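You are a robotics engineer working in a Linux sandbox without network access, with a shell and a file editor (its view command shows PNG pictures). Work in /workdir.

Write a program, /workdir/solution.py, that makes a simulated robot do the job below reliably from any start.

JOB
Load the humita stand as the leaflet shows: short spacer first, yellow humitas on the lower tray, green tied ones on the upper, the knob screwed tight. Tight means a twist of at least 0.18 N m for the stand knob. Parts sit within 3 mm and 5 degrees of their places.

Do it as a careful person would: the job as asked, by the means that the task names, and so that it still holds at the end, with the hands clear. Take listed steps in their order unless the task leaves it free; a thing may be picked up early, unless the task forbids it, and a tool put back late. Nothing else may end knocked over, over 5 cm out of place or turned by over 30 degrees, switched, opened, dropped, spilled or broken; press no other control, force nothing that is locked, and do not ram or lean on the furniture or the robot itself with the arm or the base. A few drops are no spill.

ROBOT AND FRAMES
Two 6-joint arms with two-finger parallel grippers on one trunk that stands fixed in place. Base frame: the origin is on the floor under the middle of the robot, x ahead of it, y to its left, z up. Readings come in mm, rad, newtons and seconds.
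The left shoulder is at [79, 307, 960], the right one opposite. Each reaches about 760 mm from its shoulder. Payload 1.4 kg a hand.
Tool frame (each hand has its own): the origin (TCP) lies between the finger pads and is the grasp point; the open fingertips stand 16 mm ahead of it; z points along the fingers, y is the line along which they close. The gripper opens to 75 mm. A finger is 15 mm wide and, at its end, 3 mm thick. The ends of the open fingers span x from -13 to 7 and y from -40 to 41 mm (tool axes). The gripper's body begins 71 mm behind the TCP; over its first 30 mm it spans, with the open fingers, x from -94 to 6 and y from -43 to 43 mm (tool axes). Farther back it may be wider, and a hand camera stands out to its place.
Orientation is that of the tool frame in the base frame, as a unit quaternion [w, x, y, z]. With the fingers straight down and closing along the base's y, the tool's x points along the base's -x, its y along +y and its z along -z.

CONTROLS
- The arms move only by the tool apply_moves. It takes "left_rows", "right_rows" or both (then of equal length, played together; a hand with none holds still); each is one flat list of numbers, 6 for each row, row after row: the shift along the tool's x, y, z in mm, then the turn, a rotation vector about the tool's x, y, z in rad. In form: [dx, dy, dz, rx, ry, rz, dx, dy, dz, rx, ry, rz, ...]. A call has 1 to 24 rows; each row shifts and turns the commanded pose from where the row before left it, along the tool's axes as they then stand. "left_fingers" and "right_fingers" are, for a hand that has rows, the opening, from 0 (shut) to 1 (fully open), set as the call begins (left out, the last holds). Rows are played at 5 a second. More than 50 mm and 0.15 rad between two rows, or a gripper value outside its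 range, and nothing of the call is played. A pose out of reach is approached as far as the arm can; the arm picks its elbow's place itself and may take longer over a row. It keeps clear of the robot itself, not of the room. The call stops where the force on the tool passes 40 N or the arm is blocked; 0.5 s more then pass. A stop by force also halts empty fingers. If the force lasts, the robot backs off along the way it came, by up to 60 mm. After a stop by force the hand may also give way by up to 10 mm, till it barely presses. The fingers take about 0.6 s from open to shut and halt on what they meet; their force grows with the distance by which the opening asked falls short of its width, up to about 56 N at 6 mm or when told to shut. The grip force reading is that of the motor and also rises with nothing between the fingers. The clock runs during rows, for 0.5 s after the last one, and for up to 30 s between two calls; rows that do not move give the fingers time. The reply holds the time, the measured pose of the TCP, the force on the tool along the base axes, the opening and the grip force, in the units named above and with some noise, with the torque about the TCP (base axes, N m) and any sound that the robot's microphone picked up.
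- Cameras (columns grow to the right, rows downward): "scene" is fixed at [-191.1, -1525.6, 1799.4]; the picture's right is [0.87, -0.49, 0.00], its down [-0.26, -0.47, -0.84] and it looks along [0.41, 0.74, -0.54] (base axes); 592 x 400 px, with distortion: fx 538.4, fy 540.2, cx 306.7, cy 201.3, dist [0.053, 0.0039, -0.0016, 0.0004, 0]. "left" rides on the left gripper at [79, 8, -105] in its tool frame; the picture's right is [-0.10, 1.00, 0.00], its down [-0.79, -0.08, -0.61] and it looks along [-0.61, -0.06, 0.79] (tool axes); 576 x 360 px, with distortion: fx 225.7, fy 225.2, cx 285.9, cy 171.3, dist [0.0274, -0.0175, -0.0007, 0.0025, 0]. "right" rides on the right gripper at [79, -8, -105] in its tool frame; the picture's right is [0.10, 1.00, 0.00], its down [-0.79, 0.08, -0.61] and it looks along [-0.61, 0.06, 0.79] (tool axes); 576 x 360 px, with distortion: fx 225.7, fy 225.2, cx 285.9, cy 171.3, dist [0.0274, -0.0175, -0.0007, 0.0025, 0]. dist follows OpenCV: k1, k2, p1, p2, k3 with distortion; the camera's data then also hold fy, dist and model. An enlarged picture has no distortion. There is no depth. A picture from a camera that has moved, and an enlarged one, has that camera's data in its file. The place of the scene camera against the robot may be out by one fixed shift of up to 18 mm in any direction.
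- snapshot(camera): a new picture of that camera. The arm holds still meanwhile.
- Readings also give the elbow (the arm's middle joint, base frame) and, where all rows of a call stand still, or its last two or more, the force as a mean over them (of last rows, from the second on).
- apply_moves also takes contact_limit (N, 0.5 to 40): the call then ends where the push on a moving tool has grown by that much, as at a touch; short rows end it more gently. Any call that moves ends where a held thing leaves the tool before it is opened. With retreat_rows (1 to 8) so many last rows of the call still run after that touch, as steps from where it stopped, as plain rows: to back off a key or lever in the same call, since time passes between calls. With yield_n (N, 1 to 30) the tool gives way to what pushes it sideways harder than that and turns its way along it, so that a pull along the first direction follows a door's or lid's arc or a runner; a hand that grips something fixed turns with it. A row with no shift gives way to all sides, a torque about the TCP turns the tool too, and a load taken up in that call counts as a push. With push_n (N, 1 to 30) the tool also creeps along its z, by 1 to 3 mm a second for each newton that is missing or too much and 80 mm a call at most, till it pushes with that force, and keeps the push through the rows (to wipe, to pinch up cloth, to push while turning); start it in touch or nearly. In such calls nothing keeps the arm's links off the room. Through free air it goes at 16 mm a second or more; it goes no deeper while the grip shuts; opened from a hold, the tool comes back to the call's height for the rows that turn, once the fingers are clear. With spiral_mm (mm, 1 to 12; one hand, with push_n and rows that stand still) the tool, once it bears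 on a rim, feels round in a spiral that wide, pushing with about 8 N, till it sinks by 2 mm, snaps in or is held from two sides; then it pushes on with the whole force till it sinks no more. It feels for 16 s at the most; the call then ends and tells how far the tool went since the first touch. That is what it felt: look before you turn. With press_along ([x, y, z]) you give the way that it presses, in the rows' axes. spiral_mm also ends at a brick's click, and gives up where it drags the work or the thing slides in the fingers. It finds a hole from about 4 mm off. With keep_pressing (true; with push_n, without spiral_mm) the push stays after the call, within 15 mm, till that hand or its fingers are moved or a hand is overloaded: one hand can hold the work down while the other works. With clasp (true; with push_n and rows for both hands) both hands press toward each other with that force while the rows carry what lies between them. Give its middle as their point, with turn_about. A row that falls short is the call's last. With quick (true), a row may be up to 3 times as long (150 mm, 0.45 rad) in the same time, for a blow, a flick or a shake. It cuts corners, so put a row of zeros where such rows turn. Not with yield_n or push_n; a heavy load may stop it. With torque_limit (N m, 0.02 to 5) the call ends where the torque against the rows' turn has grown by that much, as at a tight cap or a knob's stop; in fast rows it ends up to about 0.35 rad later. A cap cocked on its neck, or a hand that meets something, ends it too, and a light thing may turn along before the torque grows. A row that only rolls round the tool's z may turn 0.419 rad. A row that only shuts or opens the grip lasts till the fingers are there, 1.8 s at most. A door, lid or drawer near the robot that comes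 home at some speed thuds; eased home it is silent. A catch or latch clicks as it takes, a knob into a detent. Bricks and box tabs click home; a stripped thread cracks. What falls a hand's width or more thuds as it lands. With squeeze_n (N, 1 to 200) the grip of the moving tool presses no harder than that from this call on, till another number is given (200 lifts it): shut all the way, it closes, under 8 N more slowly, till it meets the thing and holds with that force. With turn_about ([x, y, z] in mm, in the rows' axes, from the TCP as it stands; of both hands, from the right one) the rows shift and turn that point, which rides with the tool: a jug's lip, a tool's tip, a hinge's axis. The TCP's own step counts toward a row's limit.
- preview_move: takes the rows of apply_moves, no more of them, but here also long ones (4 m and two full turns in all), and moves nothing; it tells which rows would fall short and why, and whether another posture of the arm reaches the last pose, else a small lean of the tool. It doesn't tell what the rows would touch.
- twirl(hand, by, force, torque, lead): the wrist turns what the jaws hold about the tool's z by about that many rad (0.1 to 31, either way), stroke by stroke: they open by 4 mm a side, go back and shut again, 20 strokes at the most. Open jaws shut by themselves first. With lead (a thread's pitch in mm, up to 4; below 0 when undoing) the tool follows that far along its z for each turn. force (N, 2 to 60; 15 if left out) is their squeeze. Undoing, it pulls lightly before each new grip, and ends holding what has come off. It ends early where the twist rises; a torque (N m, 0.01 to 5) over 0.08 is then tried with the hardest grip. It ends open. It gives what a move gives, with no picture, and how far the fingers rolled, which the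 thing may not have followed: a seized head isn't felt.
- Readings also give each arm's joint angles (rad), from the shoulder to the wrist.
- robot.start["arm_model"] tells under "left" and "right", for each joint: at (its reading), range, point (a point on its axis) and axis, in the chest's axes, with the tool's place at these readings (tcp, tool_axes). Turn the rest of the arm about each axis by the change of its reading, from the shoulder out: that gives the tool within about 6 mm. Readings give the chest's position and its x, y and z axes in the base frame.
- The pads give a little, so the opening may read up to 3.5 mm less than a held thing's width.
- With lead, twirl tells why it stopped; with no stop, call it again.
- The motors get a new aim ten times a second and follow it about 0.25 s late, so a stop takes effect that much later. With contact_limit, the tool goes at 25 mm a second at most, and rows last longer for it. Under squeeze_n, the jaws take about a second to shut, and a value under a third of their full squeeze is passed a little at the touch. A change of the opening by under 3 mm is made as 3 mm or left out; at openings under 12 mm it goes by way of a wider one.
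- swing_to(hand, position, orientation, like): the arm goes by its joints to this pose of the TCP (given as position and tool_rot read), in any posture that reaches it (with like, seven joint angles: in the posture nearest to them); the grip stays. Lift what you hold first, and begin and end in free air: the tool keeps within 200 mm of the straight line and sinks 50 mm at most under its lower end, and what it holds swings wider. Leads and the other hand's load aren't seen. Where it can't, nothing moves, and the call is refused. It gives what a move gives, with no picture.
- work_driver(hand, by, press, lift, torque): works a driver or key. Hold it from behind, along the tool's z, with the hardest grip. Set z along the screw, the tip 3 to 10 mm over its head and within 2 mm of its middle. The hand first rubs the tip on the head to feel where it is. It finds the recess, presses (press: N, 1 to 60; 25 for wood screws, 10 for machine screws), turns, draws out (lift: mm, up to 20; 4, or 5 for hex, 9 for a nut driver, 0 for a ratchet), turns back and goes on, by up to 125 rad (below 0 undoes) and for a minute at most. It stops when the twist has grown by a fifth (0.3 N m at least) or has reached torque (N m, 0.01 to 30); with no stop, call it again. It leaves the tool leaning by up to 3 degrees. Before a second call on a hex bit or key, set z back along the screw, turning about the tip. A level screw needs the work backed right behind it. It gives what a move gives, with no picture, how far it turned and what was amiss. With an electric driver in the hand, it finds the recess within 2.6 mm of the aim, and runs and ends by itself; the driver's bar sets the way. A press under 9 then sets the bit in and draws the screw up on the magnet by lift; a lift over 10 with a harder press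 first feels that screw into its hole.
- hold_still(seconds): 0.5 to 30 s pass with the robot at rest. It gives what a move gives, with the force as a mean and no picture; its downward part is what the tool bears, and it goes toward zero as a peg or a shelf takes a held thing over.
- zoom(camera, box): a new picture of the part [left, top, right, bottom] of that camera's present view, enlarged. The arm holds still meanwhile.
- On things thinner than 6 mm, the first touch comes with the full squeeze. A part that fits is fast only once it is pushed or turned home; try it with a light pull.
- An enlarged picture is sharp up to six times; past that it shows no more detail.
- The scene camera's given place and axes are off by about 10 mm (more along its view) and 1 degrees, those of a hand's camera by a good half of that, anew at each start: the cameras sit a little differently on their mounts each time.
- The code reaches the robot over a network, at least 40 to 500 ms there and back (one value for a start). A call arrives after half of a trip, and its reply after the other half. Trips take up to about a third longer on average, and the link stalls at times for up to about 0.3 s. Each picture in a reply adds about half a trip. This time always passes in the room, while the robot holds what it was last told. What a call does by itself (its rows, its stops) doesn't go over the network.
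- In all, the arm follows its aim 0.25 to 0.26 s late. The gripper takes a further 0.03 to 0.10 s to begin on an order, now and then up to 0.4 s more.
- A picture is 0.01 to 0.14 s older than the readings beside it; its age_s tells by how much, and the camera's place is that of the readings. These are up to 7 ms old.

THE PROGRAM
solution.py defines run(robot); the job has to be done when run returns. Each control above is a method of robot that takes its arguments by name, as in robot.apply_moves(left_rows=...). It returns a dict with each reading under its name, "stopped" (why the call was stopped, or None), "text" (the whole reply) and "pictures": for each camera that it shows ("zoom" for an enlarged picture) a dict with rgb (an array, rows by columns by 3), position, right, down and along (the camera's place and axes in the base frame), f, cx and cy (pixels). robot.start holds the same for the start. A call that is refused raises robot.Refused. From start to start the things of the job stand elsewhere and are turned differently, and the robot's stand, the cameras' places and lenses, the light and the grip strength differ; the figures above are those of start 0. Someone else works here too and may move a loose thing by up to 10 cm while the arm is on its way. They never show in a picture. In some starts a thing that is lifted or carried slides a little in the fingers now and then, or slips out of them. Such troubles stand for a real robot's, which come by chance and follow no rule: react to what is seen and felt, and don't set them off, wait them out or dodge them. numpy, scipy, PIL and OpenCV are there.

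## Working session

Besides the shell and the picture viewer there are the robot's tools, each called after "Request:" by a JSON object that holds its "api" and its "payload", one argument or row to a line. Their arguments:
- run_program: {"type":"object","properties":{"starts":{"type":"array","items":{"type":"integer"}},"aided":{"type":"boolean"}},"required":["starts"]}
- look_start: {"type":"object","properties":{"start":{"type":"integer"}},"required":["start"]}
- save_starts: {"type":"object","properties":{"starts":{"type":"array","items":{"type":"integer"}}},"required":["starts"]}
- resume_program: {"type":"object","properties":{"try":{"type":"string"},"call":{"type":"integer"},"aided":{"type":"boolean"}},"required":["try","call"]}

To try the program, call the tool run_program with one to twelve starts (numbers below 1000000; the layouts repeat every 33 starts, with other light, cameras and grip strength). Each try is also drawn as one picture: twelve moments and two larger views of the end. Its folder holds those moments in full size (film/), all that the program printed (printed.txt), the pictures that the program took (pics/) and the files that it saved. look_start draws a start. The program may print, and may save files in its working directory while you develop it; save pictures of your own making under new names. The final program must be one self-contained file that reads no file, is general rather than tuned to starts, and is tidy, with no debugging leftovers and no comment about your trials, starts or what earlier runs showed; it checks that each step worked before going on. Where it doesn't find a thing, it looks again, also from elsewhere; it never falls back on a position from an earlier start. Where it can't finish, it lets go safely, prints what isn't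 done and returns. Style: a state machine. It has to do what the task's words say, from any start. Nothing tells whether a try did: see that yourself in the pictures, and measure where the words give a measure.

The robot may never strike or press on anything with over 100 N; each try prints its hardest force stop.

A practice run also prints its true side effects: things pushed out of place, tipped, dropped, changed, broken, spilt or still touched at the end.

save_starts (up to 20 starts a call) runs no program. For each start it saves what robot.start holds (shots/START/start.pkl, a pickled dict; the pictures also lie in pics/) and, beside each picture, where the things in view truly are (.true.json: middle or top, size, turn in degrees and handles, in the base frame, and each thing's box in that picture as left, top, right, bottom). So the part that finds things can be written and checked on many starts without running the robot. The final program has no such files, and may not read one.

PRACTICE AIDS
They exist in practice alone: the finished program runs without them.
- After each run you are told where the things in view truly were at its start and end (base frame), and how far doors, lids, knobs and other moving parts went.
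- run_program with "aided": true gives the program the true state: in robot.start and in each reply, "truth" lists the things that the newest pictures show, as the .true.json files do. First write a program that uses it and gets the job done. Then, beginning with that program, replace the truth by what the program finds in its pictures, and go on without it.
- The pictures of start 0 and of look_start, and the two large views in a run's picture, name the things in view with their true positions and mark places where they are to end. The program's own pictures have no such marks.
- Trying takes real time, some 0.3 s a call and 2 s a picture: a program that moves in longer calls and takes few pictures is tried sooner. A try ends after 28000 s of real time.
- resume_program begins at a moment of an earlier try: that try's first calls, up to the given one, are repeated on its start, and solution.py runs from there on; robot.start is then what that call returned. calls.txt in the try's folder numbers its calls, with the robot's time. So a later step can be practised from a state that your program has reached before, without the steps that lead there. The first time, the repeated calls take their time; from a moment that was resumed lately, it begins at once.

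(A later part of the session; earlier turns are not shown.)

```bash
cd /workdir; ls; wc -l src/*; cat /tmp/mon.txt | tail -5; for s in 0 2 5 6 8 9 11 14 15 16 17 18; do echo "=========== $s"; grep -E "^==|Trouble|EXC|POCKET|####" runs/028_start$s/log.txt | cut -c1-170 | head -70; done | head -400
```

```text
dev
pics
runs
shots
solution.py
src
start0
   154 src/p1_geometry.py
   259 src/p2_arm.py
   210 src/p3_views.py
   266 src/p4_world.py
   307 src/p5_seeing.py
   399 src/p6_planning.py
   331 src/p7_eyes.py
   283 src/p8_hands.py
   196 src/p9_job.py
  2405 total
03:49:56 557 3427 0.10 229696 3.7 python3.13 17700  0.2 process_api 16360  0.1 python3.13 
03:50:56 405 3579 0.03 17296  0.2 process_api 16360  0.1 python3.13 16224  0.1 python3.13 
03:51:56 387 3596 0.01 16360  0.1 python3.13 15092  0.2 process_api 14060  0.4 python3.13 
03:52:56 476 3508 0.35 15672  0.2 process_api 14060  0.4 python3.13  4144  0.0 bash 
03:53:56 387 3597 0.13 14060  0.4 python3.13 13912  0.2 process_api  4144  0.0 bash 
=========== 0
#### call 0 t=0 real 0 cpu 0 calibrate
#### call 78 t=121 real 265 cpu 13 survey
#### call 103 t=148 real 471 cpu 48 choose
== aside green humita right tilt 10 cost 0.6 from [ 422.8 -142.9  739.7] to [ 470. -345.  746.] yaw -15
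#### call 121 t=207 real 583 cpu 48 choose
== aside yellow humita left tilt 15 cost 0.8 from [466.4  -8.3 745.8] to [530. 300. 740.] yaw 0
#### call 140 t=238 real 664 cpu 49 choose
== aside long spacer right tilt 25 cost 0.3 from [ 558.6 -197.   739.3] to [ 560. -360.  740.] yaw -30
#### call 158 t=269 real 737 cpu 52 choose
== aside short spacer right tilt 40 cost 0.2 from [564.3 -53.2 739.5] to [500. -15. 746.] yaw 0
#### call 175 t=295 real 796 cpu 55 choose
== aside knob right tilt 30 cost 0.4 from [ 573.4 -125.4  739.8] to [560.  15. 740.] yaw 15
#### call 194 t=321 real 851 cpu 57 choose
== foot right tilt 60 cost 0.3 from [ 716.9 -106.8  739.6] to [ 442. -152.  740.] yaw -23
#### call 218 t=366 real 951 cpu 58 choose
== short spacer right tilt 40 cost 0.0 from [497.5 -15.3 746.1] to [ 444.8 -153.6  754. ] yaw -8
#### call 245 t=412 real 1055 cpu 60 choose
== tray left tilt 45 cost 0.0 from [689.3 150.7 740.2] to [ 443.9 -155.2  776. ] yaw -23
#### call 279 t=472 real 1186 cpu 62 choose
== yellow humita right tilt 25 cost 0.3 from [468.5  69.9 746.3] to [ 511.7 -183.1  779.5] yaw -113
  POCKET [-0.5 -0.1] 0.55
#### call 305 t=514 real 1279 cpu 62 choose
== yellow humita left tilt 30 cost 0.2 from [529.1 301.7 740. ] to [473.1 -85.  779.3] yaw -23
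  POCKET [-0.7  0.5] -0.26
#### call 328 t=547 real 1344 cpu 63 choose
== yellow humita right tilt 45 cost 0.7 from [470.3 147.5 746. ] to [ 414.9 -224.2  780.4] yaw -23
  POCKET [ 0.5 -0.9] 0.83
#### call 356 t=590 real 1430 cpu 64 choose
== yellow humita left tilt 25 cost 0.4 from [427.9 260.7 745.7] to [ 375.9 -125.7  778.9] yaw 67
  POCKET [-0.7  0.1] 0.96
#### call 380 t=627 real 1518 cpu 64 choose
== long spacer right tilt 25 cost 0.0 from [ 559.4 -359.7  740.1] to [ 444.5 -153.8  806. ] yaw 7
#### call 405 t=673 real 1636 cpu 66 choose
== tray right tilt 50 cost 0.4 from [ 693.8 -518.4  740.1] to [ 444.4 -153.8  842. ] yaw 67
#### call 432 t=716 real 1748 cpu 67 choose
== green humita right tilt 10 cost 0.0 from [ 469.3 -345.3  746.1] to [ 512.6 -182.3  845.1] yaw 68
  POCKET [1.8 0.6] -0.17
#### call 455 t=746 real 1831 cpu 68 choose
== green humita right tilt 10 cost 0.0 from [ 481.3 -434.2  746.1] to [471.7 -85.6 845.5] yaw -22
  POCKET [2.5 0.8] -0.16
#### call 484 t=783 real 1917 cpu 69 choose
Trouble: no way to move the green humita
#### call 484 t=783 real 1917 cpu 69 recover
#### call 486 t=787 real 1923 cpu 69 survey
#### call 511 t=812 real 1980 cpu 71 search_stand
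#### call 514 t=820 real 1995 cpu 71 choose
== green humita right tilt 10 cost 0.1 from [ 464.4 -579.8  743.6] to [472.1 -85.6 845.6] yaw 158
  POCKET [-0.8 -1.6] -0.27
#### call 548 t=866 real 2174 cpu 72 choose
== green humita right tilt 5 cost 0.9 from [ 558.9 -277.2  740. ] to [ 415.1 -223.1  845.6] yaw -23
  POCKET [2.2 0.7] 0.42
#### call 574 t=899 real 2256 cpu 73 choose
== green humita right tilt 10 cost 0.0 from [ 417.6 -223.2  848.1] to [ 415.1 -223.1  845.6] yaw -23
Trouble: the right arm was stopped: stopped in row 4 (right hand): the held thing left the tool; the commanded pose is now the measured one
#### call 583 t=911 real 2287 cpu 73 recover
Trouble: the green humita is not in the hand
#### call 585 t=913 real 2291 cpu 73 recover
#### call 587 t=916 real 2297 cpu 73 survey
#### call 643 t=983 real 2449 cpu 79 search_stand
#### call 651 t=996 real 2470 cpu 80 choose
== green humita right tilt 10 cost 0.0 from [ 417.1 -223.3  849.2] to [ 415.3 -223.   845.9] yaw 157
Trouble: the right arm was stopped: stopped in row 5 (right hand): the held thing left the tool; the commanded pose is now the measured one
#### call 660 t=1008 real 2499 cpu 80 recover
Trouble: the green humita is not in the hand
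#### call 662 t=1010 real 2502 cpu 80 recover
#### call 664 t=1013 real 2508 cpu 81 survey
#### call 720 t=1081 real 2634 cpu 86 search_stand
#### call 728 t=1093 real 2654 cpu 87 choose
== green humita right tilt 10 cost 0.0 from [ 416.9 -223.4  849.4] to [ 415.2 -222.8  845.8] yaw 157
  POCKET [-1.7 -0.2] 0.19
=========== 2
#### call 0 t=0 real 0 cpu 0 calibrate
#### call 79 t=140 real 296 cpu 14 survey
#### call 104 t=173 real 506 cpu 48 choose
== aside short spacer left tilt 40 cost 0.2 from [437.4 113.5 739.4] to [365. 120. 746.] yaw -15
#### call 120 t=229 real 620 cpu 52 choose
== foot left tilt 35 cost 0.1 from [555.1  63.  739.8] to [498. 104. 740.] yaw 19
#### call 138 t=263 real 708 cpu 53 choose
== short spacer left tilt 40 cost 0.0 from [367.4 119.5 746.1] to [497.5 103.4 754. ] yaw -12
#### call 178 t=347 real 914 cpu 55 choose
== tray left tilt 40 cost 0.0 from [558.7 301.6 740.6] to [497.3 103.4 776. ] yaw 17
#### call 207 t=401 real 1049 cpu 57 choose
== yellow humita left tilt 30 cost 0.2 from [ 320.4 -141.5  745.9] to [568.4 125.  779.3] yaw 107
  POCKET [-1.8 -1.5] 0.55
#### call 229 t=438 real 1136 cpu 58 choose
== yellow humita left tilt 30 cost 0.8 from [570.  123.4 776.7] to [567.9 124.6 779.4] yaw 107
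  POCKET [ 3.3 -3.4] -3.49
#### call 253 t=473 real 1216 cpu 59 choose
== yellow humita left tilt 30 cost 0.9 from [570.4 129.1 777.5] to [568.1 124.9 779.4] yaw 107
  POCKET [1.4 1.2] 2.61
#### call 276 t=507 real 1290 cpu 60 choose
== yellow humita left tilt 25 cost 0.2 from [335.1 339.2 746.5] to [519.6  31.6 779.5] yaw -162
  POCKET [-2.2  1.3] -0.98
#### call 303 t=549 real 1383 cpu 60 choose
== yellow humita right tilt 30 cost 0.7 from [522.3  32.  777.5] to [519.8  32.6 779.5] yaw -162
  POCKET [ 2.1 -0.4] 0.69
#### call 324 t=582 real 1452 cpu 61 choose
== yellow humita left tilt 10 cost 0.0 from [330.8 234.  746. ] to [474.  174.8 779.3] yaw 18
Trouble: the yellow humita is not in the hand
#### call 333 t=603 real 1484 cpu 61 recover
#### call 336 t=607 real 1490 cpu 61 survey
#### call 361 t=637 real 1562 cpu 66 search_stand
#### call 364 t=649 real 1583 cpu 66 choose
== yellow humita left tilt 10 cost 0.0 from [337.  231.1 746.2] to [474.2 174.2 779. ] yaw 18
  POCKET [ 5.2 -1.5] -0.34
#### call 383 t=678 real 1656 cpu 66 choose
== yellow humita left tilt 10 cost 0.0 from [479.5 174.2 779.8] to [474.1 174.  779. ] yaw 18
  POCKET [-1.3  2.2] 0.52
#### call 411 t=716 real 1753 cpu 67 choose
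== yellow humita left tilt 10 cost 0.6 from [472.2 175.3 779.1] to [474.  173.6 779.2] yaw 18
  POCKET [0.9 0.6] -0.29
#### call 431 t=744 real 1820 cpu 68 choose
== yellow humita left tilt 5 cost 0.1 from [362.  471.2 740. ] to [425.8  80.  779. ] yaw -72
  POCKET [1.7 0.6] 0.23
#### call 453 t=784 real 1914 cpu 69 choose
== long spacer right tilt 40 cost 0.1 from [610.3 -94.6 739.6] to [496.2 102.1 806. ] yaw 33
Trouble: the long spacer is not where it was
#### call 466 t=812 real 1963 cpu 70 recover
#### call 468 t=816 real 1968 cpu 70 survey
#### call 493 t=847 real 2033 cpu 73 search_stand
#### call 495 t=853 real 2045 cpu 73 choose
== long spacer right tilt 40 cost 0.1 from [ 577.  -150.1  739.6] to [496.1 101.7 806. ] yaw 33
#### call 526 t=916 real 2211 cpu 75 choose
== tray right tilt 40 cost 0.0 from [ 580.1 -334.2  740.2] to [496.7 103.2 842. ] yaw 17
#### call 556 t=967 real 2346 cpu 76 choose
== green humita left tilt 35 cost 0.4 from [313.5   0.6 740.3] to [567.6 124.8 846. ] yaw 108
  POCKET [-0.6 -1.3] -1.50
#### call 581 t=1011 real 2451 cpu 77 choose
== green humita right tilt 30 cost 0.2 from [ 354.  -268.2  745.6] to [518.9  31.5 845.4] yaw 17
  POCKET [ 0.9 -0.9] -0.21
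#### call 602 t=1047 real 2533 cpu 78 choose
== green humita right tilt 50 cost 0.9 from [ 489.4 -118.2  740. ] to [473.8 174.3 846.5] yaw 17
  POCKET [ 1.1 -1.6] -0.09
#### call 624 t=1084 real 2607 cpu 78 choose
== green humita right tilt 35 cost 0.4 from [ 327.5 -388.7  745.1] to [425.1  80.4 845.5] yaw -72
  POCKET [-0.7  0.7] 0.55
#### call 645 t=1123 real 2692 cpu 79 choose
== knob right tilt 40 cost 0.1 from [389.9   0.7 739.7] to [496.7 104.  872. ] yaw 2
#### call 671 t=1169 real 2807 cpu 80 choose
#### call 671 t=1169 real 2807 cpu 80 tighten
#### call 792 t=1501 real 4462 cpu 82 review
=========== 5
#### call 0 t=0 real 0 cpu 0 calibrate
#### call 78 t=158 real 314 cpu 13 survey
#### call 103 t=198 real 546 cpu 51 choose
== aside green humita right tilt 20 cost 0.7 from [ 387.8 -102.4  740.3] to [ 590. -240.  740.] yaw 0
#### call 120 t=265 real 675 cpu 52 choose
== aside long spacer left tilt 25 cost 0.3 from [455.4 -35.2 739.4] to [530.  60. 740.] yaw 15
#### call 138 t=304 real 764 cpu 55 choose
== aside knob left tilt 30 cost 0.8 from [530.6 -53.9 739.5] to [560. 315. 740.] yaw 30
#### call 154 t=338 real 834 cpu 57 choose
== aside short spacer right tilt 40 cost 0.3 from [ 577.6 -107.6  739.6] to [ 485. -225.  746.] yaw 0
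#### call 171 t=374 real 911 cpu 59 choose
== foot right tilt 60 cost 0.3 from [ 708.7 -105.   739.7] to [434. -88. 740.] yaw -14
#### call 195 t=428 real 1020 cpu 62 choose
== short spacer right tilt 40 cost 0.0 from [ 485.3 -224.5  746.1] to [436.  -88.6 754. ] yaw 31
Trouble: the short spacer sticks on the rod
#### call 231 t=524 real 1258 cpu 63 recover
#### call 237 t=536 real 1288 cpu 63 survey
#### call 262 t=573 real 1365 cpu 68 search_stand
#### call 269 t=595 real 1399 cpu 70 choose
== short spacer right tilt 40 cost 0.0 from [ 482.2 -224.5  745.3] to [442.7 -82.3 754. ] yaw 28
#### call 301 t=671 real 1574 cpu 71 choose
== tray left tilt 40 cost 0.0 from [659.1 168.4 740.2] to [444.1 -80.  776. ] yaw -49
#### call 329 t=735 real 1726 cpu 73 choose
== yellow humita left tilt 25 cost 0.1 from [449.1 146.7 746.1] to [500.  -30.7 779.4] yaw 131
  POCKET [ 1.8 -0.3] 0.22
#### call 347 t=767 real 1804 cpu 74 choose
== yellow humita right tilt 55 cost 2.9 from [394.9 306.5 743.3] to [ 493.2 -136.9  780.4] yaw 41
  POCKET [-1.8 -0.8] 0.67
#### call 371 t=818 real 1910 cpu 74 choose
== yellow humita left tilt 5 cost 0.2 from [479.1 319.  745.6] to [395.8 -23.8 779.5] yaw 41
  POCKET [0.9 1.9] 0.10
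#### call 393 t=862 real 1998 cpu 75 choose
== yellow humita left tilt 20 cost 0.1 from [454.7 226.4 746.1] to [ 388.4 -130.3  780.9] yaw -49
  POCKET [-0.1  2. ] 0.54
#### call 416 t=904 real 2107 cpu 76 choose
== long spacer left tilt 30 cost 0.0 from [529.4  61.  739.3] to [445.  -81.2 806. ] yaw -19
#### call 442 t=958 real 2249 cpu 77 choose
== tray right tilt 45 cost 0.0 from [ 680.9 -422.4  740.1] to [445.1 -80.3 842. ] yaw 41
#### call 476 t=1027 real 2427 cpu 79 choose
== green humita right tilt 50 cost 3.4 from [ 466.9 -373.6  746.1] to [499.1 -29.5 844.7] yaw -47
  POCKET [ 2.7 -1.3] -0.36
#### call 499 t=1073 real 2531 cpu 80 choose
== green humita left tilt 30 cost 0.7 from [500.  -32.9 844.3] to [499.1 -30.  845.2] yaw -47
  POCKET [-2.   1.5] 0.31
#### call 523 t=1115 real 2615 cpu 81 choose
== green humita left tilt 25 cost 0.7 from [498.8 -27.9 844. ] to [499.  -30.4 846.2] yaw -48
Trouble: the left arm was stopped: stopped in row 5 (left hand): the held thing left the tool; the commanded pose is now the measured one
#### call 537 t=1138 real 2661 cpu 81 recover
Trouble: the green humita is not in the hand
#### call 539 t=1141 real 2666 cpu 81 recover
#### call 541 t=1145 real 2673 cpu 81 survey
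#### call 566 t=1182 real 2742 cpu 83 search_stand
#### call 568 t=1188 real 2752 cpu 84 choose
== aside green humita right tilt 35 cost 1.4 from [ 588.8 -240.7  740.3] to [440. 165. 746.] yaw 45
#### call 595 t=1238 real 2845 cpu 85 choose
== green humita left tilt 25 cost 0.2 from [439.8 162.7 746. ] to [499.  -31.2 845.4] yaw -48
  POCKET [-1.4  3.1] 0.48
#### call 623 t=1293 real 3069 cpu 86 choose
Trouble: no way to move the green humita
#### call 623 t=1293 real 3069 cpu 86 recover
#### call 625 t=1299 real 3078 cpu 86 survey
#### call 681 t=1395 real 3285 cpu 92 search_stand
#### call 690 t=1418 real 3329 cpu 93 choose
Trouble: no way to move the green humita
#### call 690 t=1418 real 3329 cpu 93 recover
#### call 692 t=1424 real 3338 cpu 93 survey
#### call 717 t=1460 real 3416 cpu 95 search_stand
#### call 720 t=1472 real 3436 cpu 95 choose
== aside green humita right tilt 35 cost 1.4 from [ 471.5 -295.6  746. ] to [440. 165. 746.] yaw -135
#### call 744 t=1518 real 3540 cpu 96 choose
=========== 6
#### call 0 t=0 real 0 cpu 0 calibrate
#### call 80 t=167 real 341 cpu 14 survey
#### call 105 t=208 real 506 cpu 36 choose
== aside green humita right tilt 10 cost 0.7 from [ 432.4 -132.6  745.7] to [ 485. -465.  740.] yaw -15
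#### call 126 t=274 real 639 cpu 37 choose
== aside long spacer right tilt 30 cost 0.4 from [ 597.9 -111.5  739.7] to [500.  75. 740.] yaw 30
#### call 147 t=315 real 739 cpu 40 choose
== foot left tilt 50 cost 0.1 from [628.4  14.4 739.9] to [546. -96. 740.] yaw -20
#### call 173 t=376 real 861 cpu 42 choose
== short spacer right tilt 45 cost 0.6 from [ 700.6 -121.4  739.7] to [546.  -93.2 754. ] yaw 11
#### call 213 t=478 real 1118 cpu 44 choose
== tray right tilt 40 cost 0.0 from [ 623.1 -324.3  740.2] to [551.1 -92.  776. ] yaw -19
#### call 242 t=543 real 1256 cpu 45 choose
== yellow humita right tilt 45 cost 1.0 from [365.5  55.4 742.8] to [ 621.3 -115.9  778.8] yaw 71
  POCKET [-2.2 -1.8] -2.04
#### call 264 t=588 real 1349 cpu 46 choose
== yellow humita right tilt 50 cost 1.5 from [ 622.1 -118.   777.2] to [ 621.  -115.3  779.3] yaw 71
Trouble: the right arm was stopped: stopped in row 5 (right hand): the held thing left the tool; the commanded pose is now the measured one
#### call 274 t=610 real 1383 cpu 47 recover
Trouble: the yellow humita is not in the hand
#### call 276 t=613 real 1386 cpu 47 recover
#### call 278 t=617 real 1393 cpu 47 survey
#### call 335 t=722 real 1603 cpu 58 search_stand
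#### call 337 t=734 real 1619 cpu 58 choose
== aside yellow humita left tilt 10 cost 0.9 from [422.7 171.8 746.1] to [425. 165. 746.] yaw -135
#### call 356 t=775 real 1710 cpu 59 choose
== yellow humita right tilt 50 cost 0.8 from [426.1 166.5 746.2] to [ 621.3 -115.5  779.6] yaw -109
  POCKET [1.7 3. ] -1.95
#### call 388 t=838 real 1876 cpu 60 choose
Trouble: no way to move the yellow humita
#### call 388 t=838 real 1876 cpu 60 recover
#### call 390 t=844 real 1883 cpu 60 survey
#### call 446 t=947 real 2085 cpu 71 search_stand
#### call 448 t=958 real 2102 cpu 72 choose
== aside yellow humita left tilt 10 cost 1.5 from [425.2 280.8 746.1] to [425. 165. 746.] yaw 45
#### call 469 t=1004 real 2196 cpu 73 choose
== yellow humita right tilt 50 cost 0.8 from [425.3 167.5 746.2] to [ 621.2 -115.4  779.5] yaw 71
Trouble: the yellow humita does not show on the tray
#### call 508 t=1076 real 2394 cpu 74 recover
#### call 510 t=1082 real 2401 cpu 74 survey
#### call 566 t=1184 real 2585 cpu 85 search_stand
#### call 568 t=1196 real 2602 cpu 85 choose
== aside yellow humita left tilt 10 cost 1.7 from [434.7 451.9 739.5] to [410. 255. 746.] yaw 60
#### call 587 t=1237 real 2678 cpu 86 choose
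== yellow humita right tilt 50 cost 0.8 from [409.6 258.4 746.2] to [ 621.  -116.   779.7] yaw 71
  POCKET [-0.9  1.5] 1.83
#### call 620 t=1301 real 2826 cpu 87 choose
== yellow humita left tilt 35 cost 0.3 from [457.9 452.4 739.9] to [576.3 -21.  779.5] yaw -19
Trouble: the yellow humita is not where it was
#### call 625 t=1315 real 2848 cpu 87 recover
#### call 627 t=1320 real 2856 cpu 87 survey
#### call 652 t=1358 real 2938 cpu 91 search_stand
#### call 654 t=1367 real 2952 cpu 92 choose
Trouble: no way to move the yellow humita
#### call 654 t=1367 real 2952 cpu 92 recover
#### call 656 t=1373 real 2961 cpu 92 survey
#### call 681 t=1411 real 3046 cpu 96 search_stand
#### call 684 t=1425 real 3070 cpu 96 choose
Trouble: no way to move the yellow humita
#### call 684 t=1425 real 3070 cpu 97 recover
#### call 686 t=1430 real 3078 cpu 97 survey
#### call 711 t=1469 real 3163 cpu 101 search_stand
#### call 714 t=1482 real 3187 cpu 101 choose
== yellow humita right tilt 50 cost 3.7 from [ 721.4 -154.   740. ] to [574.6 -21.2 779.7] yaw -19
Trouble: the yellow humita is not where it was
#### call 718 t=1490 real 3201 cpu 101 recover
#### call 720 t=1494 real 3208 cpu 101 survey
#### call 745 t=1534 real 3296 cpu 106 search_stand
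#### call 748 t=1547 real 3317 cpu 106 choose
Trouble: no way to move the yellow humita
=========== 8
#### call 0 t=0 real 0 cpu 0 calibrate
#### call 78 t=122 real 272 cpu 13 survey
#### call 103 t=150 real 469 cpu 45 choose
== aside knob right tilt 25 cost 0.2 from [ 512.1 -139.2  739.9] to [ 440. -135.  740.] yaw 15
#### call 120 t=207 real 581 cpu 48 choose
== aside short spacer right tilt 40 cost 0.1 from [ 540.7 -197.1  740. ] to [ 515. -135.  740.] yaw 0
#### call 136 t=231 real 639 cpu 50 choose
== aside green humita right tilt 45 cost 1.6 from [ 713.4 -262.8  740.1] to [ 440. -600.  740.] yaw -45
#### call 153 t=259 real 707 cpu 51 choose
== foot right tilt 55 cost 0.3 from [ 704.6 -115.   739.8] to [ 586. -248.  740.] yaw 51
Trouble: the foot is not where it was
#### call 161 t=272 real 733 cpu 51 recover
#### call 163 t=275 real 738 cpu 51 survey
#### call 188 t=301 real 817 cpu 72 choose
== foot right tilt 70 cost 0.6 from [732.9 -60.2 739.9] to [ 594. -256.  740.] yaw 50
#### call 214 t=377 real 964 cpu 76 choose
== foot right tilt 40 cost 0.1 from [ 595.3 -252.6  740. ] to [ 594. -256.  740.] yaw 50
#### call 233 t=415 real 1049 cpu 78 choose
== short spacer right tilt 40 cost 0.0 from [ 515.8 -136.1  740.2] to [ 593.1 -258.3  754. ] yaw -11
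#### call 260 t=462 real 1146 cpu 79 choose
== tray right tilt 45 cost 0.0 from [ 682.4 -449.1  740.1] to [ 593.  -258.4  776. ] yaw 49
Trouble: the hand does not get to the tray
#### call 275 t=484 real 1186 cpu 80 recover
#### call 277 t=487 real 1190 cpu 80 survey
#### call 302 t=512 real 1250 cpu 84 search_stand
#### call 309 t=530 real 1281 cpu 86 choose
== tray right tilt 45 cost 0.0 from [ 682.5 -449.4  740.2] to [ 593.6 -258.3  776. ] yaw 49
#### call 337 t=579 real 1379 cpu 87 choose
== yellow humita right tilt 45 cost 0.8 from [455.5 -56.3 746.1] to [ 641.7 -203.3  779.1] yaw -42
  POCKET [-2.7 -1.3] 1.20
#### call 359 t=611 real 1449 cpu 88 choose
== yellow humita right tilt 50 cost 1.4 from [ 639.2 -201.9  778.4] to [ 642.  -202.7  779.5] yaw -42
  POCKET [-2.  -1.6] 0.86
#### call 382 t=640 real 1522 cpu 89 choose
== yellow humita right tilt 45 cost 1.4 from [ 638.8 -202.7  778. ] to [ 641.3 -202.9  779.9] yaw -41
  POCKET [0.7 2.3] -2.07
#### call 404 t=668 real 1593 cpu 90 choose
== yellow humita right tilt 45 cost 0.8 from [453.1  21.9 746.3] to [ 648.7 -307.3  779.5] yaw 49
  POCKET [ 2.4 -3.4] 0.33
#### call 430 t=705 real 1685 cpu 91 choose
== yellow humita right tilt 45 cost 1.3 from [ 652.2 -308.5  777.1] to [ 648.  -308.   779.9] yaw 48
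  POCKET [-1.3 -2.9] 3.50
#### call 452 t=735 real 1764 cpu 91 choose
== yellow humita right tilt 50 cost 1.4 from [ 650.1 -310.6  777.6] to [ 648.6 -307.8  780.1] yaw 49
  POCKET [-2.3  0.8] -2.67
#### call 475 t=764 real 1835 cpu 92 choose
== yellow humita right tilt 30 cost 0.3 from [451.1  99.8 746. ] to [ 535.4 -209.7  780.5] yaw 49
  POCKET [ 1.3 -0.7] -0.75
#### call 501 t=799 real 1908 cpu 93 choose
== aside yellow humita left tilt 10 cost 0.5 from [444.3 227.7 743.7] to [455.  90. 746.] yaw 30
#### call 519 t=828 real 1969 cpu 94 choose
== yellow humita right tilt 25 cost 0.1 from [455.9  93.1 746.2] to [ 544.3 -315.1  779.2] yaw -41
  POCKET [1.2 1.2] 1.25
#### call 548 t=870 real 2066 cpu 94 choose
== long spacer right tilt 30 cost 0.0 from [568.9 -99.1 739.9] to [ 593.  -258.4  806. ] yaw -11
#### call 581 t=919 real 2185 cpu 96 choose
== aside tray left tilt 45 cost 0.4 from [662.4 144.6 740.2] to [635.  30. 740.] yaw 0
#### call 601 t=948 real 2249 cpu 97 choose
== tray right tilt 50 cost 0.1 from [635.4  29.7 740. ] to [ 593.3 -258.3  842. ] yaw -42
Trouble: the hand does not get to the tray
#### call 617 t=974 real 2301 cpu 98 recover
#### call 619 t=977 real 2308 cpu 98 survey
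#### call 644 t=1004 real 2373 cpu 101 search_stand
#### call 647 t=1014 real 2391 cpu 101 choose
== tray right tilt 50 cost 0.1 from [635.5  29.2 740.5] to [ 592.8 -258.6  842. ] yaw -41
Trouble: the hand does not get to the tray
#### call 662 t=1035 real 2433 cpu 102 recover
#### call 664 t=1039 real 2439 cpu 102 survey
#### call 689 t=1066 real 2498 cpu 105 search_stand
#### call 692 t=1076 real 2512 cpu 105 choose
=========== 9
#### call 0 t=0 real 0 cpu 0 calibrate
#### call 78 t=132 real 277 cpu 13 survey
#### call 103 t=162 real 473 cpu 46 choose
== aside green humita right tilt 15 cost 1.3 from [ 393.7 -214.6  745. ] to [ 500. -570.  740.] yaw 135
Trouble: a pose is out of reach
#### call 116 t=218 real 576 cpu 47 recover
#### call 123 t=231 real 613 cpu 47 survey
#### call 148 t=259 real 711 cpu 75 choose
== aside green humita right tilt 15 cost 1.2 from [ 393.8 -215.3  745.4] to [ 500. -570.  740.] yaw 135
Trouble: a pose is out of reach
#### call 160 t=312 real 799 cpu 76 recover
#### call 167 t=325 real 829 cpu 76 survey
#### call 192 t=353 real 919 cpu 105 choose
== aside green humita right tilt 15 cost 1.2 from [ 393.3 -215.6  745.6] to [ 500. -570.  740.] yaw 135
Trouble: a pose is out of reach
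#### call 204 t=407 real 1014 cpu 106 recover
#### call 211 t=420 real 1045 cpu 107 survey
#### call 236 t=448 real 1130 cpu 136 choose
== aside green humita right tilt 15 cost 1.3 from [ 394.3 -216.3  745.6] to [ 500. -570.  740.] yaw 135
Trouble: a pose is out of reach
#### call 248 t=502 real 1214 cpu 137 recover
#### call 255 t=515 real 1242 cpu 137 survey
#### call 280 t=543 real 1330 cpu 165 choose
== aside green humita right tilt 15 cost 1.2 from [ 394.4 -217.8  745.4] to [ 500. -570.  740.] yaw 135
#### call 304 t=611 real 1442 cpu 167 choose
== aside knob left tilt 25 cost 0.2 from [452.5 -74.8 739.5] to [455.  15. 740.] yaw 15
#### call 325 t=645 real 1520 cpu 169 choose
== aside long spacer right tilt 25 cost 0.4 from [ 479.  -148.5  739.9] to [ 305. -105.  740.] yaw 15
#### call 344 t=679 real 1596 cpu 172 choose
== foot right tilt 40 cost 0.1 from [ 589.6 -181.7  739.8] to [ 466. -176.  740.] yaw -28
#### call 366 t=719 real 1684 cpu 174 choose
== short spacer right tilt 40 cost 0.0 from [537.3 -42.7 739.4] to [ 467.7 -175.2  754. ] yaw -12
#### call 412 t=809 real 1901 cpu 175 choose
== tray right tilt 40 cost 0.0 from [ 583.1 -410.6  740.1] to [ 467.1 -175.4  776. ] yaw 63
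#### call 443 t=865 real 2036 cpu 177 choose
== yellow humita right tilt 10 cost 0.1 from [353.2 -20.8 746.1] to [ 533.3 -209.4  779.2] yaw 63
  POCKET [ 3.8 -5.1] -1.97
#### call 470 t=906 real 2144 cpu 178 choose
== yellow humita right tilt 10 cost 0.6 from [ 540.6 -207.8  777.7] to [ 534.4 -208.9  780. ] yaw 64
  POCKET [ 2.2 -1.3] 1.35
#### call 496 t=940 real 2223 cpu 178 choose
== yellow humita right tilt 10 cost 0.6 from [ 536.1 -207.7  777.9] to [ 533.9 -209.1  780.4] yaw 63
  POCKET [0.2 1.4] -0.27
#### call 524 t=975 real 2305 cpu 179 choose
```

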